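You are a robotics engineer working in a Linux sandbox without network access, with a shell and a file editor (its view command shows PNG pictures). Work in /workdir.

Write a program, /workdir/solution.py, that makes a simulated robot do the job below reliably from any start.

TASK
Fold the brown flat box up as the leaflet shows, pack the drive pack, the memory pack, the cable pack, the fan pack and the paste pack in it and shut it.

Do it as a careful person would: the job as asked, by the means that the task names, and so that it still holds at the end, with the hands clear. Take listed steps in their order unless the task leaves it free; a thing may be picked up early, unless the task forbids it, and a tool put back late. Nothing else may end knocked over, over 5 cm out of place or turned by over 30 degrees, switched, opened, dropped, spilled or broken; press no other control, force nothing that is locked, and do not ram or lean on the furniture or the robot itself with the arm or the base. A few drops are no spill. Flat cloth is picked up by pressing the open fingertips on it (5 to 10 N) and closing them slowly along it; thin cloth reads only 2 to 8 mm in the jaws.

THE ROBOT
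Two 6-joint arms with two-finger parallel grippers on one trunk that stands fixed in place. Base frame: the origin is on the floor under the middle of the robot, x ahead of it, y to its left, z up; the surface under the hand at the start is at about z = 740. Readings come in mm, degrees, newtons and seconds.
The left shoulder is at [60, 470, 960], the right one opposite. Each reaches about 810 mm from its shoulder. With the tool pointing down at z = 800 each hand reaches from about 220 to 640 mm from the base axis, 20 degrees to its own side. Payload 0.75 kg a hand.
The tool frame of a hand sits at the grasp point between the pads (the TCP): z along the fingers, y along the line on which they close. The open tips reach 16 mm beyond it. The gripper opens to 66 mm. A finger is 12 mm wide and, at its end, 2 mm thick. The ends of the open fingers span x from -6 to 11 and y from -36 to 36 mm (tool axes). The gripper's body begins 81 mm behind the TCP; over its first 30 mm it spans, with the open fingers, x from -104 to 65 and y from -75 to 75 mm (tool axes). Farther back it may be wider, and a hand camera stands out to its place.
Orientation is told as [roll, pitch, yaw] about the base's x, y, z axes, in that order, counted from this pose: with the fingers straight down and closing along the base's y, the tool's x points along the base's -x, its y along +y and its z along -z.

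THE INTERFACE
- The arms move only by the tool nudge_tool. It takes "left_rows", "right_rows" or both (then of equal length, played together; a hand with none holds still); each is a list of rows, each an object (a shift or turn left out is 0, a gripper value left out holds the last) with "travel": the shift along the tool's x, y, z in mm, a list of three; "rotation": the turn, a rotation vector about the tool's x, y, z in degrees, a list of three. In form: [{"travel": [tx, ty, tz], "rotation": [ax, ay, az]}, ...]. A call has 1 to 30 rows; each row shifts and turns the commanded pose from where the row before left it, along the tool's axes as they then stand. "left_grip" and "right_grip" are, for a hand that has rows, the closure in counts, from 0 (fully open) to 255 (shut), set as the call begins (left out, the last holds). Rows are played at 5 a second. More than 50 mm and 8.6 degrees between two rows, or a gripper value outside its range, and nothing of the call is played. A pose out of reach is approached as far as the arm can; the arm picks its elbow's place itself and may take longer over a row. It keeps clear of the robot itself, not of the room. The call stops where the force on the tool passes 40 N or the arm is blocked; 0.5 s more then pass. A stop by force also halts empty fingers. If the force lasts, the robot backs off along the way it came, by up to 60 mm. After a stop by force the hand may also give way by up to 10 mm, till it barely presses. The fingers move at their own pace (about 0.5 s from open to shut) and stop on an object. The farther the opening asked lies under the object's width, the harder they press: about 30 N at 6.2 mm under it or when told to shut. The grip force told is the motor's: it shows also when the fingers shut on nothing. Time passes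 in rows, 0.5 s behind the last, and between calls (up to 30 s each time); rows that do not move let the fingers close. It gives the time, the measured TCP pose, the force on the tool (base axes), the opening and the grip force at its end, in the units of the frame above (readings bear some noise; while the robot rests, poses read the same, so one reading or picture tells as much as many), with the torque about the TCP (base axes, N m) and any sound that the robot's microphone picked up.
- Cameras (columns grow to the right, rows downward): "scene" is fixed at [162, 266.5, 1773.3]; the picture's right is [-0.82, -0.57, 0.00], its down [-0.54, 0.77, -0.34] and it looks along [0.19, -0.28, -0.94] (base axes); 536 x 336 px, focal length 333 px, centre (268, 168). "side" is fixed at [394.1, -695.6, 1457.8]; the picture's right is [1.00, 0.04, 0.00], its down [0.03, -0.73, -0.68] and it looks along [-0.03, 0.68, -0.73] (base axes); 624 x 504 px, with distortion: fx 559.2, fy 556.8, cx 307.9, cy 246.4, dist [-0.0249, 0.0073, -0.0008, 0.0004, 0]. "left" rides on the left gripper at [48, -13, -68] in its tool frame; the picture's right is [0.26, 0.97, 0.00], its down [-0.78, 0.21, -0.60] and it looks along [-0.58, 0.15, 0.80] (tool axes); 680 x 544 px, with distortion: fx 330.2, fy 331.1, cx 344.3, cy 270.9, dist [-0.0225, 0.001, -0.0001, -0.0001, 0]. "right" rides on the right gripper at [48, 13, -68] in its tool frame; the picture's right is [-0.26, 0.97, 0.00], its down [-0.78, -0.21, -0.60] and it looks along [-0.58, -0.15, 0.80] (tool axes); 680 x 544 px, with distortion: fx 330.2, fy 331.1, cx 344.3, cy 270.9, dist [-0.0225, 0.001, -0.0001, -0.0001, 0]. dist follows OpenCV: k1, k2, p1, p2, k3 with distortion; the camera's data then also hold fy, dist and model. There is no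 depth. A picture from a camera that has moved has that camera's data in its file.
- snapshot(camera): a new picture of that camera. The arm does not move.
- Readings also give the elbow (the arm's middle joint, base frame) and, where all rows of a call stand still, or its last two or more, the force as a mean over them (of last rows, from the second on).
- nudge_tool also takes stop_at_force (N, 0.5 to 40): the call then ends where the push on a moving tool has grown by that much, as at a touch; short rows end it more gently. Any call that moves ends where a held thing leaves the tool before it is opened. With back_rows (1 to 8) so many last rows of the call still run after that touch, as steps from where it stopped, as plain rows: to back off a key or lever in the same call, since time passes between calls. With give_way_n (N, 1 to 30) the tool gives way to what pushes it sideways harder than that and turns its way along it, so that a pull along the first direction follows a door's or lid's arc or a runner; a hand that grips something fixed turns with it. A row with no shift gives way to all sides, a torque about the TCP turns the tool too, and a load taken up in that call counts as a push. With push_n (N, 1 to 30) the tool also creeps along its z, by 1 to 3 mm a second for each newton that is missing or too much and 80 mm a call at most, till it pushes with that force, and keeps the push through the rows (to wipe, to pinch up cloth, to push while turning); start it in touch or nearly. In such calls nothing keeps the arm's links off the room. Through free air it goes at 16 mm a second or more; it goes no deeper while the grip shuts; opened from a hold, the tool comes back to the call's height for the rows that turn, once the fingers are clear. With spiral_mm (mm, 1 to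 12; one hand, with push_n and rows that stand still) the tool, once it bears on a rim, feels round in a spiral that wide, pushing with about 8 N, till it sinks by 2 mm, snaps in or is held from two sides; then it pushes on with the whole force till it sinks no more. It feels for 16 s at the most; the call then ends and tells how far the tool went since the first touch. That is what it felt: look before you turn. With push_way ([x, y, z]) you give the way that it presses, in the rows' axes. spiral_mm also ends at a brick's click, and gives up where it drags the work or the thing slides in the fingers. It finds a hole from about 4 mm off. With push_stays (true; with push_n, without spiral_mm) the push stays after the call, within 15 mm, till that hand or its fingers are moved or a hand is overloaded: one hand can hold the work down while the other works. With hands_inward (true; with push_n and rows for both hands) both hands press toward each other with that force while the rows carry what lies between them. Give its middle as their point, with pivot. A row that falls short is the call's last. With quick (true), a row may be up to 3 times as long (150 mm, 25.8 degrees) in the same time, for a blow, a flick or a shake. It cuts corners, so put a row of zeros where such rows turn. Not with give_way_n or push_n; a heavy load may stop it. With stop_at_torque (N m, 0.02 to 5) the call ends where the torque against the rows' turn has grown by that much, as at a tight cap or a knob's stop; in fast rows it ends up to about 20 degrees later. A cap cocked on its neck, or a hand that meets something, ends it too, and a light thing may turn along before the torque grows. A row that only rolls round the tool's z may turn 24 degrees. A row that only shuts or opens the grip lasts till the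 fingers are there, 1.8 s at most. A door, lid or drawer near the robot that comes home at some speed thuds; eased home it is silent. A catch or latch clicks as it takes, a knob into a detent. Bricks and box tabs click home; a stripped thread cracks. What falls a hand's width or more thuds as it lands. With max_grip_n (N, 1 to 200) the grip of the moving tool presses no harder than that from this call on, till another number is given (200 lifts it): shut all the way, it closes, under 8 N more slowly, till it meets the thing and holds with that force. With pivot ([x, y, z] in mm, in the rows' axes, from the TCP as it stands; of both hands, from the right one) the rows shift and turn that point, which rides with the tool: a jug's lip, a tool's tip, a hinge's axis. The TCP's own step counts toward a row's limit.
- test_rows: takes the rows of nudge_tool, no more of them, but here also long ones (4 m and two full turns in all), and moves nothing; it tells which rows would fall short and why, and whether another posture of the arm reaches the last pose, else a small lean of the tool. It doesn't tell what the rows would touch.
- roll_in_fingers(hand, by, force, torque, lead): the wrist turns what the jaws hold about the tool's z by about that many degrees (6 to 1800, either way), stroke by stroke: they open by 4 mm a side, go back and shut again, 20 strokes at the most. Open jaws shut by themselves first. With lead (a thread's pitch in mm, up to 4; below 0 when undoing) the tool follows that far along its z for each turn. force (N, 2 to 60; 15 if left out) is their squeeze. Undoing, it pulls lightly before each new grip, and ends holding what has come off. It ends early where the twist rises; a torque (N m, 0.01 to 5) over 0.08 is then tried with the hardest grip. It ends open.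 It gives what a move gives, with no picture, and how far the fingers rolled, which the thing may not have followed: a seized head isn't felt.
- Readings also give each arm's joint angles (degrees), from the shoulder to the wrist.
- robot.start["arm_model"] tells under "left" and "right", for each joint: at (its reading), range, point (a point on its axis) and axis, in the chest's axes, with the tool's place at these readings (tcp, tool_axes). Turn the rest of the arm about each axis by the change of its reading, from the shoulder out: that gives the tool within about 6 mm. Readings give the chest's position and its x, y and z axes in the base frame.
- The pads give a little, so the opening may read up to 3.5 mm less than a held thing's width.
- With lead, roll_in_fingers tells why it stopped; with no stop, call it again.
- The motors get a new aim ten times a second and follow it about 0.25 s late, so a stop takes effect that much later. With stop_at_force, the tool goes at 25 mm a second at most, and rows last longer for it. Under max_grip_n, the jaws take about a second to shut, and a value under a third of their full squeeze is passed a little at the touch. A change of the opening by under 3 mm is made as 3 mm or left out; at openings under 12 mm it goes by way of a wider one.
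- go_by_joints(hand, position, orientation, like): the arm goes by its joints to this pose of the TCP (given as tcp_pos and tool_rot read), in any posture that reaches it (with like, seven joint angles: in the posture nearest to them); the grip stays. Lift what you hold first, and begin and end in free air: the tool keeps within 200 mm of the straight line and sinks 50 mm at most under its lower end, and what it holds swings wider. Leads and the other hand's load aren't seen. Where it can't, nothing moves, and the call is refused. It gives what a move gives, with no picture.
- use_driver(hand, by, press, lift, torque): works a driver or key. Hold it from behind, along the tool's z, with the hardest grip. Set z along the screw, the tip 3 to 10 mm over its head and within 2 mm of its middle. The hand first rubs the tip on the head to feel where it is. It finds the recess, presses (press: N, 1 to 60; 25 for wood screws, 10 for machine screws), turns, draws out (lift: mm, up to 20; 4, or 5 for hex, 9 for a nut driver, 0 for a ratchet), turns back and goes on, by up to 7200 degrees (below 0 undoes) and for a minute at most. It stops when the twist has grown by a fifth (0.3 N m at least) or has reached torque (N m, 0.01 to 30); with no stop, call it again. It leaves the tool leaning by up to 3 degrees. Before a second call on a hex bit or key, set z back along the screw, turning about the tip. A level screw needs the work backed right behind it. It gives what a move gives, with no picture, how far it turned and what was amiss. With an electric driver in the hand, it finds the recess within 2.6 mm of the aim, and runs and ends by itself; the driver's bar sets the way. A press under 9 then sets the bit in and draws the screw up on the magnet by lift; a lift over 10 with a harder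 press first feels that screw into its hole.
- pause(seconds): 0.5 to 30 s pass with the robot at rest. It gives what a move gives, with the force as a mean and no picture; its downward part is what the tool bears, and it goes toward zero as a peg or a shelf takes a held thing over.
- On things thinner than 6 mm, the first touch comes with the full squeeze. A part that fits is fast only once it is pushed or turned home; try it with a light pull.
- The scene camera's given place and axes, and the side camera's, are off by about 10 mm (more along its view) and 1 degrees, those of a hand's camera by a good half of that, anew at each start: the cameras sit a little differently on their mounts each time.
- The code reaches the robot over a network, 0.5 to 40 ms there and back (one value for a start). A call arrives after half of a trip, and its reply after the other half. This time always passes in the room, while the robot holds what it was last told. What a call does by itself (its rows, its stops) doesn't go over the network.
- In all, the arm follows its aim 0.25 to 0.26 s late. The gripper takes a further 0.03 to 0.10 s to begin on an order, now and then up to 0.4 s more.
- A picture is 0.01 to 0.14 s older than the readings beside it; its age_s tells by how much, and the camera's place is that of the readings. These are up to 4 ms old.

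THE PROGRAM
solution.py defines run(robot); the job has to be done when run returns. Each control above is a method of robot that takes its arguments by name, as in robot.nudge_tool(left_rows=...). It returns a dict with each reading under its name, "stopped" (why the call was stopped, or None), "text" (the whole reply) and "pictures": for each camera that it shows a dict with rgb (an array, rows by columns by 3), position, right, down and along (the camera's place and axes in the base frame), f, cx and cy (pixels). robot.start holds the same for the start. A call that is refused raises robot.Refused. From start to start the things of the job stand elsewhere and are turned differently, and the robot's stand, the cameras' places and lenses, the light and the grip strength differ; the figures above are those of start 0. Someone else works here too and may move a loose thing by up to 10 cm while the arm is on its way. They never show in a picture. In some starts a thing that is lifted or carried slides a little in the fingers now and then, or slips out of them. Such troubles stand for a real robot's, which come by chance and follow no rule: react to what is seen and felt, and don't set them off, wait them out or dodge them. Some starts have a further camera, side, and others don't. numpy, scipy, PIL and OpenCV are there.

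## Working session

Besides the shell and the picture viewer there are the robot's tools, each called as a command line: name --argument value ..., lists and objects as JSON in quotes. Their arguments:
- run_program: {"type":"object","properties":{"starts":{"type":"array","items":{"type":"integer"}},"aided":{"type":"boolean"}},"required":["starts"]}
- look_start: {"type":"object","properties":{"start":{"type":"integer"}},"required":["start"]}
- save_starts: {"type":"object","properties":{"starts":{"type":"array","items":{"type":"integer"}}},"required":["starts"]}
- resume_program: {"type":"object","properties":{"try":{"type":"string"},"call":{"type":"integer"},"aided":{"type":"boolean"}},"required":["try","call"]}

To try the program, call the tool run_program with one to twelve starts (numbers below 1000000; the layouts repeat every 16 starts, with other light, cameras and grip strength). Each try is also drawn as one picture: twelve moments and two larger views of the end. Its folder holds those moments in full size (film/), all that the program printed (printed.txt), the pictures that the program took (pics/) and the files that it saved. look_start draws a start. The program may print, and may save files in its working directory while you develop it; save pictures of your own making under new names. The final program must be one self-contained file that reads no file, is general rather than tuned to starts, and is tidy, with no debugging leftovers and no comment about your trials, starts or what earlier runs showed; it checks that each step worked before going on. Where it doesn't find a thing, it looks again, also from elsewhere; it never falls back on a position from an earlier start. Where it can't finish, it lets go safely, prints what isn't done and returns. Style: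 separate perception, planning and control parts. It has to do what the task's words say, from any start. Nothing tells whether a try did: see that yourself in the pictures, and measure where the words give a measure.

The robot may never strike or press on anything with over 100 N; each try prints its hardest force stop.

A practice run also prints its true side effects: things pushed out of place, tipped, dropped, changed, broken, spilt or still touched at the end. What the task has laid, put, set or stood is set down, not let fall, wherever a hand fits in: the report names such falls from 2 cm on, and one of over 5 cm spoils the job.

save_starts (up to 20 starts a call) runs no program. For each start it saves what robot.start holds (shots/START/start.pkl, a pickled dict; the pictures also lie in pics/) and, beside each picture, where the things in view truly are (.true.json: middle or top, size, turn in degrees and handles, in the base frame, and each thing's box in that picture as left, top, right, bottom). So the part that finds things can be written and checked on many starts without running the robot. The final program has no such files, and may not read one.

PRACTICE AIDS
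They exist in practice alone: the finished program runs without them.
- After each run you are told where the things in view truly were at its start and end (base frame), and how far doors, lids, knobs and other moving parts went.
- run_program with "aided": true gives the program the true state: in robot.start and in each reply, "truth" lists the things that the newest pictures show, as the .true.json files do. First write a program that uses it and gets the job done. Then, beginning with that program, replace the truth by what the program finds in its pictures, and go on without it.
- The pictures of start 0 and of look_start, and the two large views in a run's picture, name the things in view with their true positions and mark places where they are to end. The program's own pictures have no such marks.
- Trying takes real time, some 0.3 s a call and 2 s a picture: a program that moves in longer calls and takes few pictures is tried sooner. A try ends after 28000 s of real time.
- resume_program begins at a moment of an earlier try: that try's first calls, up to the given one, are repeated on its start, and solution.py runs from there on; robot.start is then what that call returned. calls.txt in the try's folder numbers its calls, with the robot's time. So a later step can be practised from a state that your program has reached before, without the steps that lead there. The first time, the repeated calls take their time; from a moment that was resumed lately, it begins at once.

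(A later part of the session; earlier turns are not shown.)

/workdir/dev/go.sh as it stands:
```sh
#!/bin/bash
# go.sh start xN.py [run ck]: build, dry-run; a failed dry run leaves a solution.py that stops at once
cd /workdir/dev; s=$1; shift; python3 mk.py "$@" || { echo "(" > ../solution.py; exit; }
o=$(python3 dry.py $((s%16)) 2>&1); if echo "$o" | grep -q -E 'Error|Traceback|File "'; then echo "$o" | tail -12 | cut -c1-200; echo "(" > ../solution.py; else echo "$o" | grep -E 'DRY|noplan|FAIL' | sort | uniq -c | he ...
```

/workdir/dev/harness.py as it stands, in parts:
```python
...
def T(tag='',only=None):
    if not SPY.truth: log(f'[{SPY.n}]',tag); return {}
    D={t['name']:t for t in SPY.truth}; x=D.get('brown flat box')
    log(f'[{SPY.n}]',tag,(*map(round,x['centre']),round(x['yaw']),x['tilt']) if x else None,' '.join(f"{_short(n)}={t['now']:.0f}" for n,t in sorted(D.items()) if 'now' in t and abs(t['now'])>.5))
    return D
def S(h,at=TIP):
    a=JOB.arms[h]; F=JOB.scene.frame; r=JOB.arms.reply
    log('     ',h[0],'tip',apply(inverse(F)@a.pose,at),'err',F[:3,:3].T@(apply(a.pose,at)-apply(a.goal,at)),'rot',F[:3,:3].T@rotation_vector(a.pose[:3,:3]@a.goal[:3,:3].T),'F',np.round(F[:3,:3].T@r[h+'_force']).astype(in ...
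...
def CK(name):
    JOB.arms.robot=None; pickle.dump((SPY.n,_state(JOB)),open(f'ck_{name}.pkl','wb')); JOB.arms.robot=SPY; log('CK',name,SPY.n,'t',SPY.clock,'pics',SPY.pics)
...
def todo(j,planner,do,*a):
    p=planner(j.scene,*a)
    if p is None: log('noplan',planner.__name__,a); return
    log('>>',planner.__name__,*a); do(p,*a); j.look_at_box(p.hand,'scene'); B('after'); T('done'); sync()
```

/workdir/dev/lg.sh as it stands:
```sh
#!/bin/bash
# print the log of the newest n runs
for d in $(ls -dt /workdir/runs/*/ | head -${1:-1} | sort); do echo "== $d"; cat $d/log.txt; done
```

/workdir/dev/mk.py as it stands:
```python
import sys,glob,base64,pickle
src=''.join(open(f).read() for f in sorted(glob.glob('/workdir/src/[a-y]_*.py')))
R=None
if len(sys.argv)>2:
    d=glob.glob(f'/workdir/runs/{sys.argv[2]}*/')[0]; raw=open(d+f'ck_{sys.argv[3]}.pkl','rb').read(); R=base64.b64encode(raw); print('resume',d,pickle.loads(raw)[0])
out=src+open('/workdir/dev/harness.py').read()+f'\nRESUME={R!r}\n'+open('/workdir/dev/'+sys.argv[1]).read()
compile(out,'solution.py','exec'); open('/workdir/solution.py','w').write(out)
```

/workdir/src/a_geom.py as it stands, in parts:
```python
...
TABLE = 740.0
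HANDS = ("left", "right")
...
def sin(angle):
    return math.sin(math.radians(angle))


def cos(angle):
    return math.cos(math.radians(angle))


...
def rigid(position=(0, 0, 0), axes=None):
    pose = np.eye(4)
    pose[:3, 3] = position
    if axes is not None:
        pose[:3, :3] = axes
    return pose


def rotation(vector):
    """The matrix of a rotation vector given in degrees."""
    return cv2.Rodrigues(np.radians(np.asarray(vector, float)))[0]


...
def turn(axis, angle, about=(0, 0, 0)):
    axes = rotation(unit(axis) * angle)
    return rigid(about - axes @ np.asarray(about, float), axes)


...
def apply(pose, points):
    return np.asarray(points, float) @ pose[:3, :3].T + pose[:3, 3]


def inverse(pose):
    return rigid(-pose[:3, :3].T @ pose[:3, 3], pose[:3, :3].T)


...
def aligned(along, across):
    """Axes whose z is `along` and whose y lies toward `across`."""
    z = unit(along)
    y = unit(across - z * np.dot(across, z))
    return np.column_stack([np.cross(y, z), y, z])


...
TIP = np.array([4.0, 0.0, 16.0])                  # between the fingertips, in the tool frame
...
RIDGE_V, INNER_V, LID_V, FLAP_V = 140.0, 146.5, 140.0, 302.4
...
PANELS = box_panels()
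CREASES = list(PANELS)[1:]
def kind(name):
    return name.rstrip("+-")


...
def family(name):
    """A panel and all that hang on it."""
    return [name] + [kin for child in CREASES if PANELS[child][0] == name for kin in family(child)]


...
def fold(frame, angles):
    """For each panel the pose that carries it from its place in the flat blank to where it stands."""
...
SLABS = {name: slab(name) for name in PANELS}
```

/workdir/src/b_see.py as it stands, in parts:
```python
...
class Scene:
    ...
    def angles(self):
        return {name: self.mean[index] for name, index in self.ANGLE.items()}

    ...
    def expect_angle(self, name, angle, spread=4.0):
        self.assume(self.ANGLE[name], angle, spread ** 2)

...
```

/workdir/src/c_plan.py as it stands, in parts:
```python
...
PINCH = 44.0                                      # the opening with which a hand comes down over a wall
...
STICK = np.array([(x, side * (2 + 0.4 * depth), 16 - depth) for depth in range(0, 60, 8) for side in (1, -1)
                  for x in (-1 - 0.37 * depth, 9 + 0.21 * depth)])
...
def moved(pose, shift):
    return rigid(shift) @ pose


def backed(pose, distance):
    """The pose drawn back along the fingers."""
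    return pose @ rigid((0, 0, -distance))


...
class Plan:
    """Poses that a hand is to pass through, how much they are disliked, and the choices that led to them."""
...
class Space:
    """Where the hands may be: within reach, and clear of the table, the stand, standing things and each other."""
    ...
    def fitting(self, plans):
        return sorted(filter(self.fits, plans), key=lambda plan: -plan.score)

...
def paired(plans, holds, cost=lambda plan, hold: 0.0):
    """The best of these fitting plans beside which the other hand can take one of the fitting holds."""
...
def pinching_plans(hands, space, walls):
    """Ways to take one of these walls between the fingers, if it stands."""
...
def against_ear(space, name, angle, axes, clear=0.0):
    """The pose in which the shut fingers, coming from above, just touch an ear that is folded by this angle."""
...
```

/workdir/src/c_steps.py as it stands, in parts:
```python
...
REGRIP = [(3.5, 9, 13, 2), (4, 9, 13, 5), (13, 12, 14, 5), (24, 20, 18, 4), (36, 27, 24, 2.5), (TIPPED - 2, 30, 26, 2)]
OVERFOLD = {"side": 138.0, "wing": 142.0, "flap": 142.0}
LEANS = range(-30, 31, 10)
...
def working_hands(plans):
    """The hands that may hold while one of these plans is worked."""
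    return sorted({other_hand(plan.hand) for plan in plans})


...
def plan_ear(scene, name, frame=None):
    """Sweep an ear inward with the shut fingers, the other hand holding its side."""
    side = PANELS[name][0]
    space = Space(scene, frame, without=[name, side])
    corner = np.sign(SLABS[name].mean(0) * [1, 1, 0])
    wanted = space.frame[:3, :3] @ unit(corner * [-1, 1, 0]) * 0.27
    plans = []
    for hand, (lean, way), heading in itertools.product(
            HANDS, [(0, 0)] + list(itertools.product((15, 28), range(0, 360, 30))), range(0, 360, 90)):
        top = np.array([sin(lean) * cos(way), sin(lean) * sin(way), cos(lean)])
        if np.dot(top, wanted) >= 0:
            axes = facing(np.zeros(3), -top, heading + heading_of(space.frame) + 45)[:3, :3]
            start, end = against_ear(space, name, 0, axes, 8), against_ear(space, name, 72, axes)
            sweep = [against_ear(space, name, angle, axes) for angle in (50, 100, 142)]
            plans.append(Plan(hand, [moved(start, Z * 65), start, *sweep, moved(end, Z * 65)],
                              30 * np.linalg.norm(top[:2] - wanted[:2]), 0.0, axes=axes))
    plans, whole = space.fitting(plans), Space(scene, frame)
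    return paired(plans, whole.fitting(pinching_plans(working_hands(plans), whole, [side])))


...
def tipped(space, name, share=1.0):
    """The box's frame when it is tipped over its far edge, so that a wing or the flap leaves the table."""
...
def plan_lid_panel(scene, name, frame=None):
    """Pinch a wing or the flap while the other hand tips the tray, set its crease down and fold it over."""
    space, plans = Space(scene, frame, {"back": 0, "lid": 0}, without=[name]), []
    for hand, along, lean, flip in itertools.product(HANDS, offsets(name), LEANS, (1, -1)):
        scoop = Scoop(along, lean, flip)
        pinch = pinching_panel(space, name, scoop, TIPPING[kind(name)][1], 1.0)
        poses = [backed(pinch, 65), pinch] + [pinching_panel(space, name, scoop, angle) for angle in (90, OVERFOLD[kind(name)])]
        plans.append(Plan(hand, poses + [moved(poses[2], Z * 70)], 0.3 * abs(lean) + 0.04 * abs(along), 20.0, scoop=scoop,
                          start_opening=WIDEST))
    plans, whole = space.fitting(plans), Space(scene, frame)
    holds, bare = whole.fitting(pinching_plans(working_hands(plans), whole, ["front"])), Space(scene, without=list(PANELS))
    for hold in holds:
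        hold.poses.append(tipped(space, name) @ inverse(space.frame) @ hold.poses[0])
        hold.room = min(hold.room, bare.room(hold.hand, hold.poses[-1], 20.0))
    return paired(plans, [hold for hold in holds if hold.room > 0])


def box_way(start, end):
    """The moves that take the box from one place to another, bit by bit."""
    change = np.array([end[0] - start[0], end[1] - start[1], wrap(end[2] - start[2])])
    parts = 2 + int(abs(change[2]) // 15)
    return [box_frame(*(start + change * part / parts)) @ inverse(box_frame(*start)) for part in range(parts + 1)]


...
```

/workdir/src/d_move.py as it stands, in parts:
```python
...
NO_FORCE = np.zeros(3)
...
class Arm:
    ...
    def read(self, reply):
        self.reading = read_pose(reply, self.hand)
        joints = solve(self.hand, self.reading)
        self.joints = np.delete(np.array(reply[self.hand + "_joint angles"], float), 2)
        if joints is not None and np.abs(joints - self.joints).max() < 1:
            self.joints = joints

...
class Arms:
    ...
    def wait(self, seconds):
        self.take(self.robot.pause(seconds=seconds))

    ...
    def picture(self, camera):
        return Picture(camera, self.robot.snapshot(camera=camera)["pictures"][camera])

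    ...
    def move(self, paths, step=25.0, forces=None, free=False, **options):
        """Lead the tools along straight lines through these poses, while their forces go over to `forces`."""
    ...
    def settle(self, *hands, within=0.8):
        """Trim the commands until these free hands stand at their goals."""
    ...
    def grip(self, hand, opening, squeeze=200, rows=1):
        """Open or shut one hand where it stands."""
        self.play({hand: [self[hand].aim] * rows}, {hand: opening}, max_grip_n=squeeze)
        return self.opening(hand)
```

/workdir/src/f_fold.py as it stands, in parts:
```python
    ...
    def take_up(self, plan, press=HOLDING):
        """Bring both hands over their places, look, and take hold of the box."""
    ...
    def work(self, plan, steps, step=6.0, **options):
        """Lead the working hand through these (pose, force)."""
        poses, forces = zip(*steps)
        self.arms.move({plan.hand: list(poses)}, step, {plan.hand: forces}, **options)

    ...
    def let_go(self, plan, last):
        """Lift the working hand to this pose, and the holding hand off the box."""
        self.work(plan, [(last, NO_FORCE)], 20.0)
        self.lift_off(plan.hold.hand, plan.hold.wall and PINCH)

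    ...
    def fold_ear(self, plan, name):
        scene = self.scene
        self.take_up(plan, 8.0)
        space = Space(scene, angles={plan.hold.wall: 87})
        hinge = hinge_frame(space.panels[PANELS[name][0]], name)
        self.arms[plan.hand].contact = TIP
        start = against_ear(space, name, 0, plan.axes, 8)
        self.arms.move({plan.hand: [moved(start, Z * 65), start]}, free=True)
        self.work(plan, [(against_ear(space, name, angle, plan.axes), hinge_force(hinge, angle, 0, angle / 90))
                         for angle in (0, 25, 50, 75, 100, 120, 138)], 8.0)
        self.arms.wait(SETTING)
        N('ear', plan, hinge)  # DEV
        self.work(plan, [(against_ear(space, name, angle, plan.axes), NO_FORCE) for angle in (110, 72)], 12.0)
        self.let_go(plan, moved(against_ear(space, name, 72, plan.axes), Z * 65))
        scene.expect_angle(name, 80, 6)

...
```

resume_program --try "040_start1" --call 305 --aided true

```text
start 1: the program ran to its end; ended at 443 s after 26 calls; force stops 0; side effects: none; picture: runs/041_start1/film.png
truly, at the start (base frame, mm): brown flat box middle [411.0, -69.0, 741.0], turned -12.0 degrees; drive pack middle [428.0, 339.0, 748.0], turned -74.0 degrees; brown flat box inside top [412.0, -67.0, 743.0], turned -12.0 degrees; memory pack middle [293.0, 329.0, 748.0], turned -3.0 degrees; cable pack middle [481.0, -332.0, 749.0], turned -141.0 degrees; fan pack middle [430.0, -488.0, 749.0], turned 110.0 degrees; paste pack middle [575.0, 380.0, 749.0], turned -101.0 degrees; brown flat box front wall middle [388.0, -180.0, 741.0], turned to -0.0 degrees (shut 90.0, open 0.0); brown flat box wall top middle [381.0, -209.0, 741.0], turned to -0.0 degrees (shut 90.0, open 0.0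); brown flat box inner wall middle [375.0, -238.0, 741.0], turned to -0.0 degrees (shut 90.0, open 0.0); brown flat box left front ear middle [263.0, -153.0, 741.0], turned to -0.0 degrees (shut 90.0, open 0.0); brown flat box left lid wing middle [343.0, 175.0, 741.0], turned to 0.0 degrees (shut 90.0, open 0.0); brown flat box right front ear middle [513.0, -206.0, 741.0], turned to -0.0 degrees (shut 90.0, open 0.0); brown flat box left side middle [286.0, -42.0, 741.0], turned to 0.0 degrees (shut 90.0, open 0.0); brown flat box left back ear middle [309.0, 68.0, 741.0], turned to 0.0 degrees (shut 90.0, open 0.0); brown flat box right side middle [537.0, -96.0, 741.0], turned to 0.0 degrees (shut 90.0, open 0.0)
truly, at the end (base frame, mm): brown flat box middle [407.0, -55.0, 741.0], turned 7.0 degrees; drive pack middle [440.0, 403.0, 748.0], turned -81.0 degrees; brown flat box inside top [407.0, -53.0, 743.0], turned 7.0 degrees; memory pack middle [283.0, 329.0, 748.0], turned -15.0 degrees; cable pack middle [481.0, -332.0, 749.0], turned -141.0 degrees; fan pack middle [430.0, -488.0, 749.0], turned 110.0 degrees; paste pack middle [575.0, 380.0, 749.0], turned -101.0 degrees; brown flat box wall top middle [418.0, -138.0, 795.0], turned to 77.8 degrees (shut 90.0, open 0.0); brown flat box inner wall middle [417.0, -134.0, 770.0], turned to 101.3 degrees (shut 90.0, open 0.0); brown flat box front wall middle [418.0, -141.0, 768.0], turned to 89.6 degrees (shut 90.0, open 0.0); brown flat box lid flap middle [370.0, 241.0, 763.0], turned to 102.6 degrees (shut 90.0, open 0.0); brown flat box lid middle [380.0, 165.0, 742.0], turned to -0.3 degrees (shut 90.0, open 0.0); brown flat box left side middle [306.0, -68.0, 768.0], turned to 88.7 degrees (shut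 90.0, open 0.0); brown flat box right side middle [509.0, -42.0, 768.0], turned to 88.7 degrees (shut 90.0, open 0.0); brown flat box right lid wing middle [478.0, 181.0, 762.0], turned to 82.0 degrees (shut 90.0, open 0.0); brown flat box left lid wing middle [280.0, 156.0, 762.0], turned to 80.9 degrees (shut 90.0, open 0.0)
truly, parts that move: brown flat box front wall turns from 90 (shut) to 0 (open) degrees: -0 at the start, -0 to 90.1 on the way, 89.6 at the end; brown flat box wall top turns from 90 (shut) to 0 (open) degrees: -0 at the start, -0 to 79.7 on the way, 77.8 at the end; brown flat box inner wall turns from 90 (shut) to 0 (open) degrees: -0 at the start, -0 to 102.5 on the way, 101.3 at the end; brown flat box left front ear turns from 90 (shut) to 0 (open) degrees: -0 at the start, -0 to -0 on the way, -0 at the end; brown flat box left lid wing turns from 90 (shut) to 0 (open) degrees: 0 at the start, 0 to 139.2 on the way, 80.9 at the end; brown flat box right front ear turns from 90 (shut) to 0 (open) degrees: -0 at the start, -0 to -0 on the way, -0 at the end; brown flat box left side turns from 90 (shut) to 0 (open) degrees: 0 at the start, 0 to 88.8 on the way, 88.7 at the end; brown flat box left back ear turns from 90 (shut) to 0 (open) degrees: 0 at the start, 0 to 84.1 on the way, 83.8 at the end
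```

```bash
cd /workdir && dev/lg.sh | cut -c1-250
```

```text
== /workdir/runs/041_start1/
      l tip [-92.6 200.1 126.7] err [-0.1  0.5 -0.8] rot [ 0.  -0.1  0.1] F [ 0 -1 -5] w 44.5 0.0
      r tip [-25.9 -82.3 121.1] err [ 0.3  0.4 -0.1] rot [-0.  -0.2  0.1] F [ 0  0 -5] w 44.3 0.0
left room 20.0 pen 0 hold front 18.9 0.0
pinch 8.2 32.9
      est held [408.2 -49.3   7.7] front=90 ridge=78 inner=101 lid=-2 flap=80 side+=89 front ear+=90 back ear+=69 wing+=83 side-=87 front ear-=90 back ear-=84 wing-=81
[314] held (408, -54, 741, 7, 0) fwall=90 innerwall=102 -wing=81 -side=89 lid=-1 flap=78 +wing=82 +side=89 walltop=78
[315] beside tip(r37,49° y2) F-2,4 w0/26 | (408, -54, 741, 7, 0) fwall=90 innerwall=102 -wing=81 -side=89 lid=-1 flap=78 +wing=82 +side=89 walltop=78
[316] a90 tip(r34,92° y5) F6,3 w0/26 | (407, -55, 741, 7, 0) fwall=90 innerwall=102 -wing=81 -side=89 lid=-1 flap=106 +wing=82 +side=89 walltop=78
[317] a110 tip(r30,103° y5) F7,2 w0/25 | (407, -55, 741, 7, 0) fwall=90 innerwall=102 -wing=81 -side=89 lid=-1 flap=118 +wing=82 +side=89 walltop=78
[318] a130 tip(r27,121° y5) F7,5 w0/26 | (407, -55, 741, 7, 0) fwall=90 innerwall=102 -wing=81 -side=89 lid=-1 flap=133 +wing=82 +side=89 walltop=78
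[319] a145 tip(r25,141° y4) F5,6 w0/26 | (407, -55, 741, 7, 0) fwall=90 innerwall=102 -wing=81 -side=89 lid=-1 flap=150 +wing=82 +side=89 walltop=78
[320] a160 tip(r24,161° y4) F3,6 w0/26 | (407, -55, 741, 7, 0) fwall=90 innerwall=102 -wing=81 -side=89 lid=-1 flap=167 +wing=82 +side=89 walltop=78
[321] a172 tip(r25,169° y4) F6,19 w0/26 | (407, -55, 741, 7, 0) fwall=90 innerwall=102 -wing=81 -side=89 flap=172 +wing=82 +side=89 walltop=78
[322] a178 tip(r25,169° y4) F11,26 w0/26 | (407, -55, 741, 7, 0) fwall=90 innerwall=102 -wing=81 -side=89 flap=172 +wing=82 +side=89 walltop=78
[324] hard tip(r25,169° y4) F11,34 w0/26 | (407, -55, 741, 7, 0) fwall=90 innerwall=102 -wing=81 -side=89 flap=172 +wing=82 +side=89 walltop=78
[331] end (407, -55, 741, 7, 0) fwall=90 innerwall=101 -wing=81 -side=89 flap=103 +wing=82 +side=89 walltop=78
CK flat 331 t 442.9 pics 5
```

```bash
cd /workdir
python3 - <<'EOF'
p='/workdir/src/c_steps.py'; s=open(p).read()
b=s.index('def box_way(')
s=s[:b]+'''# The way of the fingertips on the lid's outer face: the back wall's angle, the lid's, and how far from its crease.
RAISING = [(16, 4, 135), (35, 8, 135), (55, 9, 135), (75, 9, 135), (90, 12, 135), (90, 27, 128)]
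CLOSING = [(90, 42, 118), (90, 57, 118), (90, 70, 128), (90, 80, 138), (90, 90, 144)]


def on_lid(frame, axes, back, lid, radius):
    """The pose with the fingertips on the lid's outer face, and the way in which they push it."""
    panel = fold(frame, {**dict.fromkeys(CREASES, 0.0), "back": back, "lid": lid})["lid"]
    reach = ((STICK[:4] - TIP) @ axes.T @ panel[:3, 2]).max()
    return rigid(apply(panel, (0, LID_V + radius, -reach)) - axes @ TIP, axes), panel[:3, 2]


def under_lid(frame, axes, beyond):
    """The pose with the fingertips low over the table, so far beyond the end of the flat lid."""
    return rigid(apply(frame, (0, FLAP_V + beyond, 24)) - axes @ TIP, axes)


def plan_lid(scene, frame=None):
    """Get the shut fingers under the lid while the other hand tips the tray, and push it over."""
    space = Space(scene, frame, without=family("back"))
    frame, plans = space.frame, []
    for hand, tilt, swing, roll in itertools.product(HANDS, (36, 46), range(-45, 46, 15), (0, 90, 180, 270)):
        axes = frame[:3, :3] @ rotation(Z * swing) @ aligned((0, -sin(tilt), -cos(tilt)), X) @ rotation(Z * roll)
        start = under_lid(frame, axes, 20)
        poses = [moved(start, Z * 70), start] + [on_lid(frame, axes, *step)[0] for step in (RAISING + CLOSING)[2::2]]
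        plans.append(Plan(hand, poses, 0.15 * abs(swing) + 0.3 * (46 - tilt), 0.0, axes=axes))
    plans, whole = space.fitting(plans), Space(scene, frame)
    holds = whole.fitting(pinching_plans(working_hands(plans), whole, ["front"]))
    for plan in plans:
        plan.poses = plan.poses[:4]
    return paired(plans, holds)


'''+s[b:]
open(p,'w').write(s)
p='/workdir/src/f_fold.py'; s=open(p).read()
s+='''
    def shut_lid(self, plan):
        scene, arms = self.scene, self.arms
        self.take_up(plan, 0)
        hand, holder, space = plan.hand, plan.hold.hand, Space(scene)
        frame, down = space.frame, arms[holder].goal

        def pushing(steps, force):
            return [(pose, force * way) for pose, way in (on_lid(frame, plan.axes, *step) for step in steps)]

        arms[hand].contact = TIP
        arms.move({holder: tipped(space, "flap", 0.7) @ inverse(frame) @ down, hand: under_lid(frame, plan.axes, 20)}, 12.0)
        T('tipped')  # DEV
        arms.move({hand: under_lid(frame, plan.axes, -24)}, 12.0)
        T('under')  # DEV
        arms.move({holder: down, hand: on_lid(frame, plan.axes, *RAISING[0])[0]}, 8.0)
        T('down')  # DEV
        for s in pushing(RAISING[1:], 3):
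            self.work(plan, [s], 15.0)
            T('raise')  # DEV
        arms.picture(holder)  # DEV
        arms.grip(holder, PINCH)
        arms.move({holder: [moved(down, Z * 40), moved(down, Z * 60 - frame[:3, 1] * 110)]})
        T('left'); arms.picture(holder); CK('raised')  # DEV
        for s in pushing(CLOSING, 3):
            self.work(plan, [s], 8.0)
            T('close'); S(hand)  # DEV
        for f in (8, 14, 20):
            self.work(plan, pushing(CLOSING[-1:], f), 8.0)
            T('press'); S(hand)  # DEV
        arms.wait(3.0)
        CK('pressed'); arms.picture(holder)  # DEV
        self.work(plan, pushing(CLOSING[-1:], 0), 8.0)
        T('eased')  # DEV
        arms.move({hand: moved(arms[hand].goal, Z * 70)}, 6.0)
        T('off')  # DEV
'''
open(p,'w').write(s)
EOF
cat > dev/x16.py <<'EOF'
def main(j):
    p=plan_lid(j.scene); j.shut_lid(p); j.arms.wait(15); T('waited'); j.arms.picture('right'); j.arms.picture('left')
EOF
dev/go.sh 1 x16.py 041 flat
```

```text
resume /workdir/runs/041_start1/ 331
built
```

resume_program --try "041_start1" --call 331 --aided true

```text
start 1: the program ran to its end; ended at 498 s after 33 calls; force stops 0; side effects: none; picture: runs/042_start1/film.png
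truly, at the start (base frame, mm): brown flat box middle [411.0, -69.0, 741.0], turned -12.0 degrees; drive pack middle [428.0, 339.0, 748.0], turned -74.0 degrees; brown flat box inside top [412.0, -67.0, 743.0], turned -12.0 degrees; memory pack middle [293.0, 329.0, 748.0], turned -3.0 degrees; cable pack middle [481.0, -332.0, 749.0], turned -141.0 degrees; fan pack middle [430.0, -488.0, 749.0], turned 110.0 degrees; paste pack middle [575.0, 380.0, 749.0], turned -101.0 degrees; brown flat box front wall middle [388.0, -180.0, 741.0], turned to -0.0 degrees (shut 90.0, open 0.0); brown flat box wall top middle [381.0, -209.0, 741.0], turned to -0.0 degrees (shut 90.0, open 0.0); brown flat box inner wall middle [375.0, -238.0, 741.0], turned to -0.0 degrees (shut 90.0, open 0.0); brown flat box left front ear middle [263.0, -153.0, 741.0], turned to -0.0 degrees (shut 90.0, open 0.0); brown flat box left lid wing middle [343.0, 175.0, 741.0], turned to 0.0 degrees (shut 90.0, open 0.0); brown flat box right front ear middle [513.0, -206.0, 741.0], turned to -0.0 degrees (shut 90.0, open 0.0); brown flat box left side middle [286.0, -42.0, 741.0], turned to 0.0 degrees (shut 90.0, open 0.0); brown flat box left back ear middle [309.0, 68.0, 741.0], turned to 0.0 degrees (shut 90.0, open 0.0); brown flat box right side middle [537.0, -96.0, 741.0], turned to 0.0 degrees (shut 90.0, open 0.0)
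truly, at the end (base frame, mm): brown flat box middle [410.0, -55.0, 741.0], turned 7.0 degrees; drive pack middle [440.0, 403.0, 748.0], turned -81.0 degrees; brown flat box inside top [409.0, -54.0, 743.0], turned 7.0 degrees; memory pack middle [283.0, 329.0, 748.0], turned -15.0 degrees; cable pack middle [481.0, -332.0, 749.0], turned -141.0 degrees; fan pack middle [430.0, -488.0, 749.0], turned 110.0 degrees; paste pack middle [575.0, 380.0, 749.0], turned -101.0 degrees; brown flat box wall top middle [420.0, -138.0, 795.0], turned to 77.5 degrees (shut 90.0, open 0.0); brown flat box inner wall middle [419.0, -135.0, 770.0], turned to 101.6 degrees (shut 90.0, open 0.0); brown flat box front wall middle [420.0, -142.0, 768.0], turned to 89.6 degrees (shut 90.0, open 0.0); brown flat box left front ear middle [347.0, -147.0, 769.0], turned to 89.6 degrees (shut 90.0, open 0.0); brown flat box left side middle [308.0, -68.0, 768.0], turned to 88.7 degrees (shut 90.0, open 0.0); brown flat box right side middle [511.0, -43.0, 768.0], turned to 88.7 degrees (shut 90.0, open 0.0); brown flat box left back ear middle [327.0, 22.0, 769.0], turned to 83.7 degrees (shut 90.0, open 0.0); brown flat box right back ear middle [473.0, 47.0, 769.0], turned to 68.5 degrees (shut 90.0, open 0.0); brown flat box back wall middle [396.0, 57.0, 742.0], turned to 0.6 degrees (shut 90.0, open 0.0)
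truly, parts that move: brown flat box front wall turns from 90 (shut) to 0 (open) degrees: -0 at the start, -0 to 90.4 on the way, 89.6 at the end; brown flat box wall top turns from 90 (shut) to 0 (open) degrees: -0 at the start, -0 to 78.9 on the way, 77.5 at the end; brown flat box inner wall turns from 90 (shut) to 0 (open) degrees: -0 at the start, -0 to 102.8 on the way, 101.6 at the end; brown flat box left front ear turns from 90 (shut) to 0 (open) degrees: -0 at the start, -0 to 90 on the way, 89.6 at the end; brown flat box left lid wing turns from 90 (shut) to 0 (open) degrees: 0 at the start, 0 to 81 on the way, 80.9 at the end; brown flat box right front ear turns from 90 (shut) to 0 (open) degrees: -0 at the start, -0 to 89.6 on the way, 89.6 at the end; brown flat box left side turns from 90 (shut) to 0 (open) degrees: 0 at the start, 0 to 88.7 on the way, 88.7 at the end; brown flat box left back ear turns from 90 (shut) to 0 (open) degrees: 0 at the start, 0 to 83.8 on the way, 83.7 at the end
```

```bash
cd /workdir && dev/lg.sh | cut -c1-250
```

```text
== /workdir/runs/042_start1/
left room 20.0 pen 0.0 hold front 18.9 0.0
pinch 8.2 32.8
      est held [408.6 -53.1   7.3] front=90 ridge=77 inner=101 flap=102 side+=89 front ear+=90 back ear+=69 wing+=81 side-=88 front ear-=90 back ear-=84 wing-=77
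[337] held (408, -56, 742, 7, 0) fwall=90 innerwall=102 -fear=90 -wing=81 -side=89 flap=102 +side=89 walltop=78
[338] tipped (409, -57, 757, 7, 10) fwall=90 innerwall=102 -fear=90 -side=89 lid=-1 flap=102 +wing=82 +side=89 walltop=78
[339] under (410, -58, 757, 7, 10) fwall=90 innerwall=102 -fear=90 -wing=81 -side=89 lid=-1 flap=102 +wing=82 walltop=78
[340] down (412, -56, 746, 7, 2) fwall=90 innerwall=102 -fear=90 -wing=81 -side=89 lid=18 flap=102 +wing=82 walltop=79
[341] raise (412, -55, 746, 7, 2) fwall=90 innerwall=102 -fear=90 -wing=81 -side=89 lid=41 flap=102 +wing=82 walltop=79
[342] raise (411, -56, 745, 7, 2) fwall=90 innerwall=102 -fear=90 -wing=81 -side=89 lid=66 flap=102 +side=89 walltop=79
[343] raise (410, -55, 742, 7, 0) fwall=90 innerwall=103 -bear=84 -fear=90 -side=89 lid=27 flap=102 +side=89 walltop=78
[344] raise (410, -55, 742, 7, 0) fwall=90 innerwall=103 -bear=84 -fear=90 -side=89 +bear=68 +side=89 walltop=78
[345] raise (410, -55, 742, 7, 0) fwall=90 innerwall=103 -bear=84 -fear=90 -side=89 +bear=68 +side=89 walltop=78
[348] left (410, -55, 741, 7, 0) bwall=1 fwall=90 innerwall=102 -bear=84 -fear=90 -side=89 +bear=68 +side=89 walltop=78
CK raised 349 t 466.0 pics 5
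[350] close (410, -55, 741, 7, 0) bwall=1 fwall=90 innerwall=102 -bear=84 -fear=90 -side=89 +bear=68 +side=89 walltop=78
      l tip [ -6.1   8.3 136.6] err [-6.1 -0.5 -7.2] rot [ 0.4  0.2 -0.6] F [-4  8  2] w 0.0 25.2
[351] close (410, -55, 741, 7, 0) bwall=1 fwall=90 innerwall=102 -bear=84 -fear=90 -side=89 +bear=68 +side=89 walltop=78
      l tip [ -3.9 -10.3 111.7] err [-3.9  0.8 -9.8] rot [ 0.7  0.6 -0.2] F [-6  8  2] w 0.0 25.8
[352] close (410, -55, 741, 7, 0) bwall=1 fwall=90 innerwall=102 -bear=84 -fear=90 -side=89 +bear=68 +side=89 walltop=78
      l tip [ -3.5 -30.3  90.9] err [ -3.5   2.2 -11.4] rot [ 1.2  0.5 -0.2] F [-5  9  2] w 0.0 25.7
[353] close (410, -55, 741, 7, 0) bwall=1 fwall=90 innerwall=102 -bear=84 -fear=90 -side=89 +bear=68 +side=89 walltop=78
      l tip [ -1.2 -44.1  71.7] err [ -1.2   4.5 -11.7] rot [ 1.2  0.5 -0.2] F [-6 10  3] w 0.0 25.8
[354] close (410, -55, 741, 7, 0) bwall=1 fwall=90 innerwall=102 -bear=84 -fear=90 -side=89 +bear=68 +side=89 walltop=78
      l tip [ -1.8 -52.9  48.2] err [ -1.8   4.6 -11.9] rot [ 1.3  0.5 -0.2] F [-6  9  5] w 0.0 25.8
[355] press (410, -55, 741, 7, 0) bwall=1 fwall=90 innerwall=102 -bear=84 -fear=90 -side=89 +bear=68 +side=89 walltop=78
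      l tip [ -3.5 -51.6  41.3] err [ -3.5   5.9 -18.8] rot [ 1.5  0.6 -0.2] F [-1  1  2] w 0.0 26.1
[356] press (410, -55, 741, 7, 0) bwall=1 fwall=90 innerwall=102 -bear=84 -fear=90 -side=89 +bear=68 +side=89 walltop=78
      l tip [ -5.6 -46.8  27.6] err [ -5.6  10.7 -32.5] rot [ 3.1  1.1 -0.2] F [ 1 -1  2] w 0.0 25.7
[357] press (410, -55, 741, 7, 0) bwall=1 fwall=90 innerwall=102 -bear=84 -fear=90 -side=89 +bear=68 +side=89 walltop=78
      l tip [-10.9 -41.   10.7] err [-10.9  16.5 -49.4] rot [ 4.5  2.1 -0.8] F [-1  1  2] w 0.0 25.3
CK pressed 358 t 478.5 pics 5
[360] eased (410, -55, 741, 7, 0) bwall=1 fwall=90 innerwall=102 -bear=84 -fear=90 -side=89 +bear=68 +side=89 walltop=78
[361] off (410, -55, 741, 7, 0) bwall=1 fwall=90 innerwall=102 -bear=84 -fear=90 -side=89 +bear=68 +side=89 walltop=78
[362] waited (410, -55, 741, 7, 0) bwall=1 fwall=90 innerwall=102 -bear=84 -fear=90 -side=89 +bear=68 +side=89 walltop=78
```

View /workdir/runs/042_start1/film.png

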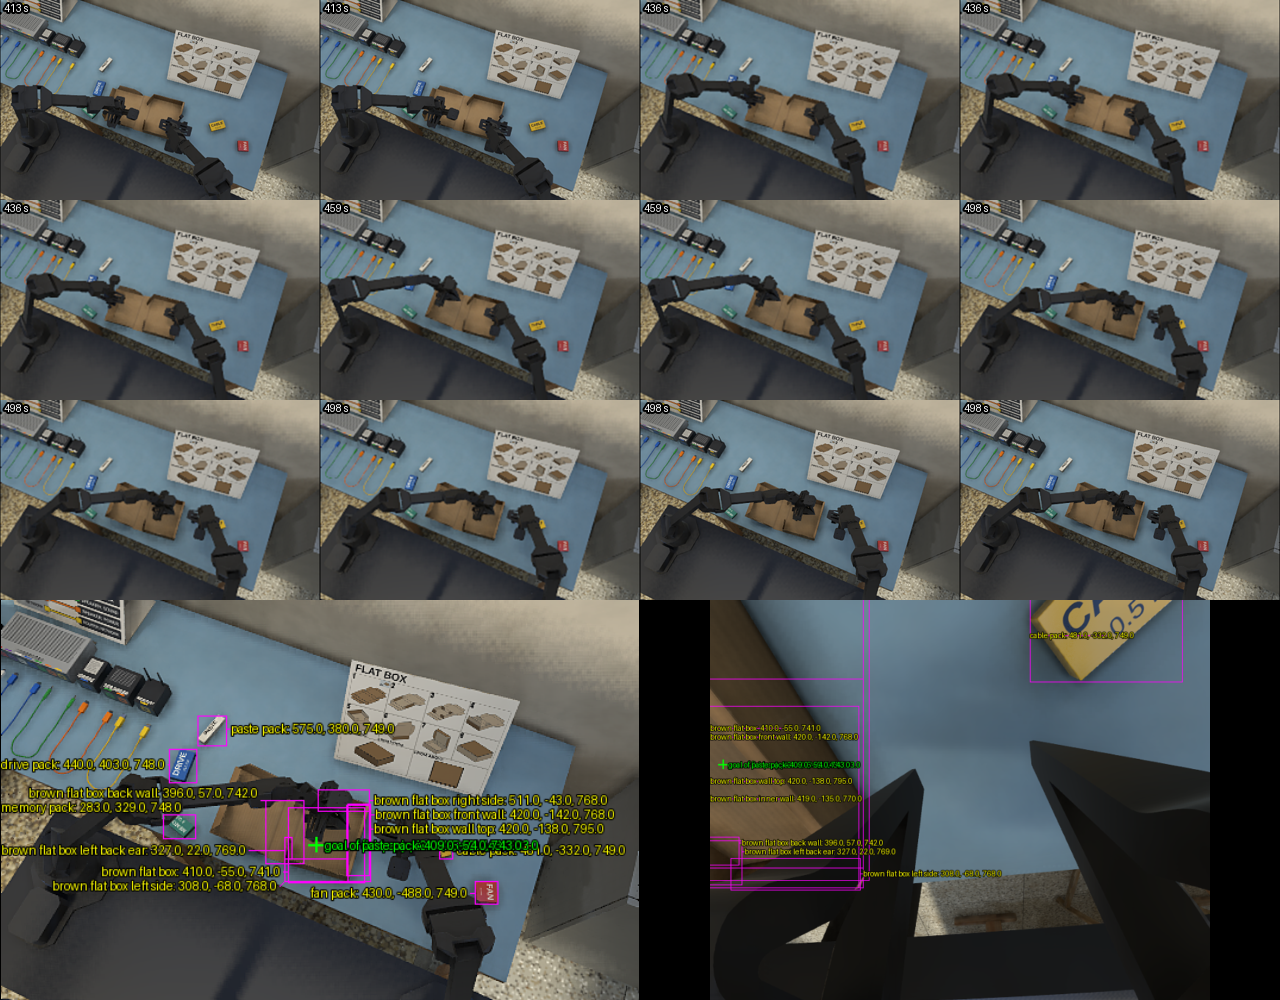

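```bash
cd /workdir
python3 - <<'EOF'
p='/workdir/src/c_steps.py'; s=open(p).read()
s=s.replace('OVERFOLD = {"side": 138.0, "wing": 142.0, "flap": 142.0}','OVERFOLD = {"side": 138.0, "front ear": 146.0, "back ear": 160.0, "wing": 146.0, "flap": 140.0}')
s=s.replace('''            start, end = against_ear(space, name, 0, axes, 8), against_ear(space, name, 72, axes)
            sweep = [against_ear(space, name, angle, axes) for angle in (50, 100, 142)]
''','''            start, end = against_ear(space, name, first, axes, 8), against_ear(space, name, 76, axes)
            sweep = [against_ear(space, name, angle, axes) for angle in (50, 100, OVERFOLD[kind(name)])]
''')
s=s.replace('''    corner = np.sign(SLABS[name].mean(0) * [1, 1, 0])
''','''    corner, first = np.sign(SLABS[name].mean(0) * [1, 1, 0]), max(space.angles[name] - 15, 0)
''').replace("0.0, axes=axes))\n    plans, whole = space.fitting(plans), Space(scene, frame)\n    return paired(plans, whole.fitting(pinching_plans(working_hands(plans), whole, [side])))",
"0.0, axes=axes, first=first))\n    plans, whole = space.fitting(plans), Space(scene, frame)\n    return paired(plans, whole.fitting(pinching_plans(working_hands(plans), whole, [side, 'front'])))")
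open(p,'w').write(s)
p='/workdir/src/f_fold.py'; s=open(p).read()
s=s.replace("start = against_ear(space, name, 0, plan.axes, 8)","start = against_ear(space, name, plan.first, plan.axes, 8)")
s=s.replace("space = Space(scene, angles={plan.hold.wall: 87})","space = Space(scene, angles={PANELS[name][0]: 88})")
s=s.replace("for angle in (0, 25, 50, 75, 100, 120, 138)], 8.0)","for angle in np.linspace(plan.first, OVERFOLD[kind(name)], 8)], 8.0)")
s=s.replace("for angle in (110, 72)], 12.0)\n        self.let_go(plan, moved(against_ear(space, name, 72, plan.axes), Z * 65))\n        scene.expect_angle(name, 80, 6)","for angle in (125, 100, 76)], 12.0)\n        self.let_go(plan, moved(against_ear(space, name, 76, plan.axes), Z * 65))\n        scene.expect_angle(name, 90, 6)")
open(p,'w').write(s)
EOF
cat > dev/x16.py <<'EOF'
def main(j):
    for n in ('back ear+','back ear-'): todo(j,plan_ear,j.fold_ear,n)
    CK('ears')
    p=plan_lid(j.scene); j.shut_lid(p); j.arms.wait(15); T('waited'); j.arms.picture('right'); j.arms.picture('left')
EOF
dev/go.sh 1 x16.py 041 flat
```

```text
resume /workdir/runs/041_start1/ 331
built
```

resume_program --try "041_start1" --call 331 --aided true

```text
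start 1: the program ran to its end; ended at 550 s after 69 calls; force stops 0; side effects: flat box lid is still touched; picture: runs/043_start1/film.png
truly, at the start (base frame, mm): brown flat box middle [411.0, -69.0, 741.0], turned -12.0 degrees; drive pack middle [428.0, 339.0, 748.0], turned -74.0 degrees; brown flat box inside top [412.0, -67.0, 743.0], turned -12.0 degrees; memory pack middle [293.0, 329.0, 748.0], turned -3.0 degrees; cable pack middle [481.0, -332.0, 749.0], turned -141.0 degrees; fan pack middle [430.0, -488.0, 749.0], turned 110.0 degrees; paste pack middle [575.0, 380.0, 749.0], turned -101.0 degrees; brown flat box front wall middle [388.0, -180.0, 741.0], turned to -0.0 degrees (shut 90.0, open 0.0); brown flat box wall top middle [381.0, -209.0, 741.0], turned to -0.0 degrees (shut 90.0, open 0.0); brown flat box inner wall middle [375.0, -238.0, 741.0], turned to -0.0 degrees (shut 90.0, open 0.0); brown flat box left front ear middle [263.0, -153.0, 741.0], turned to -0.0 degrees (shut 90.0, open 0.0); brown flat box left lid wing middle [343.0, 175.0, 741.0], turned to 0.0 degrees (shut 90.0, open 0.0); brown flat box right front ear middle [513.0, -206.0, 741.0], turned to -0.0 degrees (shut 90.0, open 0.0); brown flat box left side middle [286.0, -42.0, 741.0], turned to 0.0 degrees (shut 90.0, open 0.0); brown flat box left back ear middle [309.0, 68.0, 741.0], turned to 0.0 degrees (shut 90.0, open 0.0); brown flat box right side middle [537.0, -96.0, 741.0], turned to 0.0 degrees (shut 90.0, open 0.0)
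truly, at the end (base frame, mm): brown flat box middle [436.0, -292.0, 742.0], turned 9.0 degrees; drive pack middle [440.0, 403.0, 748.0], turned -81.0 degrees; brown flat box inside top [436.0, -290.0, 743.0], turned 9.0 degrees; memory pack middle [283.0, 329.0, 748.0], turned -15.0 degrees; cable pack middle [495.0, -417.0, 749.0], turned -141.0 degrees; fan pack middle [430.0, -488.0, 749.0], turned 110.0 degrees; paste pack middle [575.0, 380.0, 749.0], turned -101.0 degrees; brown flat box lid middle [411.0, -132.0, 852.0], turned to 8.2 degrees (shut 90.0, open 0.0); brown flat box lid flap middle [408.0, -111.0, 929.0], turned to 103.1 degrees (shut 90.0, open 0.0); brown flat box back wall middle [420.0, -190.0, 762.0], turned to 50.6 degrees (shut 90.0, open 0.0); brown flat box right lid wing middle [512.0, -132.0, 866.0], turned to 82.0 degrees (shut 90.0, open 0.0); brown flat box left back ear middle [352.0, -224.0, 769.0], turned to 95.8 degrees (shut 90.0, open 0.0); brown flat box right back ear middle [496.0, -202.0, 769.0], turned to 96.0 degrees (shut 90.0, open 0.0); brown flat box left lid wing middle [315.0, -163.0, 866.0], turned to 80.8 degrees (shut 90.0, open 0.0); brown flat box left side middle [336.0, -308.0, 768.0], turned to 88.8 degrees (shut 90.0, open 0.0); brown flat box right side middle [537.0, -276.0, 768.0], turned to 88.8 degrees (shut 90.0, open 0.0)
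truly, parts that move: brown flat box front wall turns from 90 (shut) to 0 (open) degrees: -0 at the start, -0 to 90.4 on the way, 89.6 at the end; brown flat box wall top turns from 90 (shut) to 0 (open) degrees: -0 at the start, -0 to 79.6 on the way, 78.9 at the end; brown flat box inner wall turns from 90 (shut) to 0 (open) degrees: -0 at the start, -0 to 102.1 on the way, 100.1 at the end; brown flat box left front ear turns from 90 (shut) to 0 (open) degrees: -0 at the start, -0 to 90 on the way, 89.6 at the end; brown flat box left lid wing turns from 90 (shut) to 0 (open) degrees: 0 at the start, 0 to 80.9 on the way, 80.8 at the end; brown flat box right front ear turns from 90 (shut) to 0 (open) degrees: -0 at the start, -0 to -0 on the way, -0 at the end; brown flat box left side turns from 90 (shut) to 0 (open) degrees: 0 at the start, 0 to 88.8 on the way, 88.8 at the end; brown flat box left back ear turns from 90 (shut) to 0 (open) degrees: 0 at the start, 0 to 163.6 on the way, 95.8 at the end
```

```bash
cd /workdir && dev/lg.sh | cut -c1-250
```

```text
== /workdir/runs/043_start1/
>> plan_ear back ear+
left room 19.9 pen 1.1 hold front 18.8 1.5
pinch 8.2 32.9
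      est held [406.5 -51.6   7.7] front=90 ridge=78 inner=101 flap=103 side+=88 front ear+=90 back ear+=69 wing+=82 side-=89 front ear-=90 back ear-=84 wing-=81
[338] held (407, -56, 741, 7, 0) fwall=90 innerwall=102 -side=89 +bear=68 +wing=82 +side=89 walltop=78
[341] ear tip(r38,140° y15) F12,8 w0/26 | (407, -56, 741, 7, 0) fwall=90 innerwall=102 -bear=84 -side=89 +bear=165 +wing=82 +side=89 walltop=78
      est after [408.  -52.6   8. ] front=90 ridge=78 inner=101 lid=2 flap=103 side+=90 front ear+=89 back ear+=90 wing+=82 side-=88 front ear-=90 back ear-=84 wing-=81
[348] done (407, -56, 741, 7, 0) fwall=90 innerwall=101 -side=89 +bear=97 +wing=82 +side=89 walltop=78
>> plan_ear back ear-
left room 20.0 pen 1.0 hold front 18.8 1.5
pinch 8.2 32.9
      est held [407.  -50.7   8. ] front=89 ridge=78 inner=101 flap=103 side+=89 front ear+=89 back ear+=97 wing+=83 side-=89 front ear-=90 back ear-=84 wing-=80
[357] held (407, -55, 741, 7, 0) bwall=1 fwall=90 innerwall=102 -bear=84 -wing=81 -side=89 lid=-1 +side=89 walltop=78
[360] ear tip(r41,146° y-16) F11,-4 w0/26 | (407, -55, 741, 8, 0) bwall=1 fwall=90 innerwall=102 -bear=164 -wing=81 -side=89 +bear=97 +side=89 walltop=78
      est after [406.8 -52.4   8.1] front=90 ridge=78 inner=101 flap=103 side+=91 front ear+=88 back ear+=97 wing+=85 side-=88 front ear-=87 back ear-=90 wing-=80
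[367] done (406, -56, 741, 7, 0) bwall=1 fwall=90 innerwall=101 -bear=97 -wing=81 -side=89 +bear=97 +side=89 walltop=78
CK ears 367 t 493.6 pics 10
left room 20.0 pen 0.0 hold front 18.9 0.0
pinch 8.2 33.0
      est held [406.2 -49.1   8. ] front=90 ridge=78 inner=101 lid=1 flap=103 side+=90 front ear+=88 back ear+=96 wing+=83 side-=88 front ear-=86 back ear-=96 wing-=78
[373] held (406, -54, 741, 7, 0) fwall=90 innerwall=102 -fear=90 -side=89 lid=-2 flap=102 +wing=82 +side=89 walltop=78
[374] tipped (406, -57, 757, 8, 10) fwall=90 innerwall=102 -fear=90 -side=89 lid=-2 flap=102 +wing=82 +side=89 walltop=78
[375] under (407, -57, 757, 8, 10) fwall=90 innerwall=102 -fear=90 -side=89 lid=-2 flap=102 +wing=82 +side=89 walltop=78
[376] down (408, -56, 744, 7, 0) fwall=90 innerwall=101 -fear=90 -wing=81 -side=89 lid=10 flap=102 +wing=82 walltop=79
[377] raise (408, -56, 745, 7, 1) fwall=90 innerwall=101 -fear=90 -wing=81 -side=89 lid=12 flap=102 +wing=82 walltop=80
[378] raise (408, -57, 744, 7, 1) fwall=90 innerwall=101 -fear=90 -wing=81 -side=89 lid=12 flap=102 +wing=82 walltop=80
[379] raise (408, -57, 744, 7, 1) fwall=90 innerwall=101 -fear=90 -wing=81 -side=89 lid=12 flap=102 +wing=82 walltop=80
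[380] raise (408, -57, 744, 7, 1) fwall=90 innerwall=101 -fear=90 -wing=81 -side=89 lid=11 flap=102 +wing=82 walltop=80
[381] raise (408, -57, 743, 7, 0) fwall=90 innerwall=101 -fear=90 -wing=81 -side=89 lid=25 flap=102 +wing=82 walltop=80
[384] left (413, -115, 742, 8, 0) bwall=81 fwall=90 innerwall=100 -fear=90 -wing=81 lid=14 flap=102 +wing=82 walltop=79
CK raised 385 t 517.9 pics 15
[386] close (421, -166, 742, 8, 0) bwall=71 fwall=90 innerwall=100 -fear=90 -wing=81 lid=12 flap=102 +wing=82 walltop=79
      l tip [ -2.1   7.5 140.2] err [-2.1 -1.3 -3.6] rot [ 0.2 -0.3 -0.2] F [-4  8  2] w 0.0 25.9
[387] close (425, -200, 742, 8, 0) bwall=63 fwall=90 innerwall=100 -fear=90 -wing=81 lid=11 flap=102 +wing=82 walltop=79
      l tip [ -1.5 -11.3 115.3] err [-1.5 -0.3 -6.2] rot [ 0.5  0.1 -0.2] F [-5  8  2] w 0.0 25.2
[388] close (428, -223, 741, 9, 0) bwall=59 fwall=90 innerwall=100 -fear=90 -wing=81 lid=10 flap=102 +wing=82 walltop=79
      l tip [ -1.2 -31.4  94.1] err [-1.2  1.2 -8.1] rot [ 0.6  0.1 -0.2] F [-6 10  3] w 0.0 25.6
[389] close (430, -237, 741, 9, 0) bwall=55 fwall=90 innerwall=100 -wing=81 lid=10 flap=102 +bear=96 +wing=82 walltop=79
      l tip [  1.4 -45.5  74.2] err [ 1.4  3.2 -9.1] rot [ 1. -0. -0.] F [-5 10  4] w 0.0 25.5
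[390] close (434, -257, 742, 9, 0) bwall=50 fwall=90 innerwall=100 -bear=96 -side=89 lid=10 +bear=96 +wing=82 walltop=79
      l tip [  2.  -54.9  51. ] err [ 2.   2.6 -9.1] rot [ 0.7  0.1 -0.1] F [-4  8  3] w 0.0 26.1
[391] press (435, -266, 741, 9, 0) bwall=48 innerwall=100 -bear=96 -wing=81 -side=89 lid=9 +bear=96 +wing=82 walltop=79
      l tip [  1.1 -53.6  44.6] err [  1.1   3.9 -15.5] rot [1.2 0.3 0.2] F [ 3 -1  2] w 0.0 25.5
[392] press (436, -281, 741, 9, 0) bwall=42 -bear=96 -wing=81 -side=89 lid=9 flap=110 +bear=96 +wing=82 walltop=79
      l tip [ -1.3 -48.9  29.4] err [ -1.3   8.6 -30.7] rot [ 2.5  0.9 -0. ] F [1 0 3] w 0.0 25.6
[393] press (436, -292, 741, 9, 0) bwall=37 -bear=96 -wing=81 -side=89 lid=8 flap=116 +bear=96 +wing=82 +side=89
      l tip [ -5.2 -42.9  15.8] err [ -5.2  14.6 -44.3] rot [ 4.   1.5 -0.3] F [0 0 3] w 0.0 26.0
CK pressed 394 t 530.3 pics 15
[396] eased (436, -292, 741, 9, 0) bwall=39 -bear=96 -wing=81 -side=89 lid=8 flap=104 +bear=96 +wing=82 +side=89
[397] off (436, -292, 742, 9, 0) bwall=50 -bear=96 -wing=81 -side=89 lid=8 flap=103 +bear=96 +wing=82 +side=89
[398] waited (436, -292, 742, 9, 0) bwall=51 -bear=96 -wing=81 -side=89 lid=8 flap=103 +bear=96 +wing=82 +side=89
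```

```bash
cd /workdir
python3 - <<'EOF'
p='/workdir/src/c_steps.py'; s=open(p).read()
a=s.index("RAISING = ["); b=s.index("def on_lid(")
s=s[:a]+'''RAISING = [(16, 4, 135), (35, 8, 135), (55, 9, 135), (75, 9, 135), (88, 12, 135)]
CLOSING = [(60, 9, 146), (78, 10, 144), (90, 14, 142), (90, 30, 140), (90, 47, 138), (90, 64, 136)]
SHUTTING = [(90, 74, 136), (90, 83, 136), (90, 90, 136)]


def on_ridge(pinch, frame):
    """From a pinch on the front wall, the pose that stands on its top and leans out of the lid's way."""
    tip = apply(pinch, TIP)
    return moved(turn(frame[:3, 0], 30, tip) @ pinch, Z * (TABLE + 58 - tip[2]))


'''+s[b:]
s=s.replace("for step in (RAISING + CLOSING)[2::2]]","for step in (RAISING[2], *CLOSING[2::3], SHUTTING[-1])]")
s=s.replace('''    for plan in plans:
        plan.poses = plan.poses[:4]
    return paired(plans, holds)''','''    for hold in holds:
        hold.poses.append(on_ridge(hold.poses[0], frame))
    for plan in plans:
        plan.poses = plan.poses[:4]
    return paired(plans, holds)''')
open(p,'w').write(s)
p='/workdir/src/f_fold.py'; s=open(p).read()
a=s.index("        for s in pushing(RAISING[1:], 3):"); b=s.index("        for f in (8, 14, 20):")
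s=s[:a]+'''        self.work(plan, pushing(RAISING[1:], 3), 15.0)
        arms.wait(2.0)
        T('raised')  # DEV
        self.work(plan, pushing([(70, 8, 140), (44, 6, 146)], 0), 15.0)
        T('relaxed')  # DEV
        ridge = on_ridge(arms[holder].pose, frame)
        arms.grip(holder, 24)
        arms.move({holder: [moved(down, Z * 45), moved(ridge, Z * 14)]}, 15.0, free=True)
        arms.grip(holder, 8)
        arms.move({holder: moved(ridge, Z * 5)}, free=True)
        arms.settle(holder, within=1.5)
        arms.move({holder: ridge}, 4.0, {holder: -Z * 14})
        T('ridge'); S(holder); arms.picture(holder); CK('raised')  # DEV
        for s in pushing(CLOSING, 3):
            self.work(plan, [s], 10.0)
            T('close'); S(hand)  # DEV
        arms.picture(holder)  # DEV
        arms.move({holder: moved(ridge, Z * 1)}, forces={holder: NO_FORCE})
        arms.move({holder: backed(moved(ridge, Z * 8), 50)})
        T('left')  # DEV
        for s in pushing(SHUTTING, 3):
            self.work(plan, [s], 6.0)
            T('shut'); S(hand)  # DEV
'''+s[b:].replace("CLOSING[-1:]","SHUTTING[-1:]")
open(p,'w').write(s)
EOF
cat > dev/x16.py <<'EOF'
def main(j):
    p=plan_lid(j.scene); j.shut_lid(p); j.arms.wait(15); T('waited'); j.arms.picture('right'); j.arms.picture('left')
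EOF
dev/go.sh 1 x16.py 043 ears
```

```text
resume /workdir/runs/043_start1/ 367
built
```

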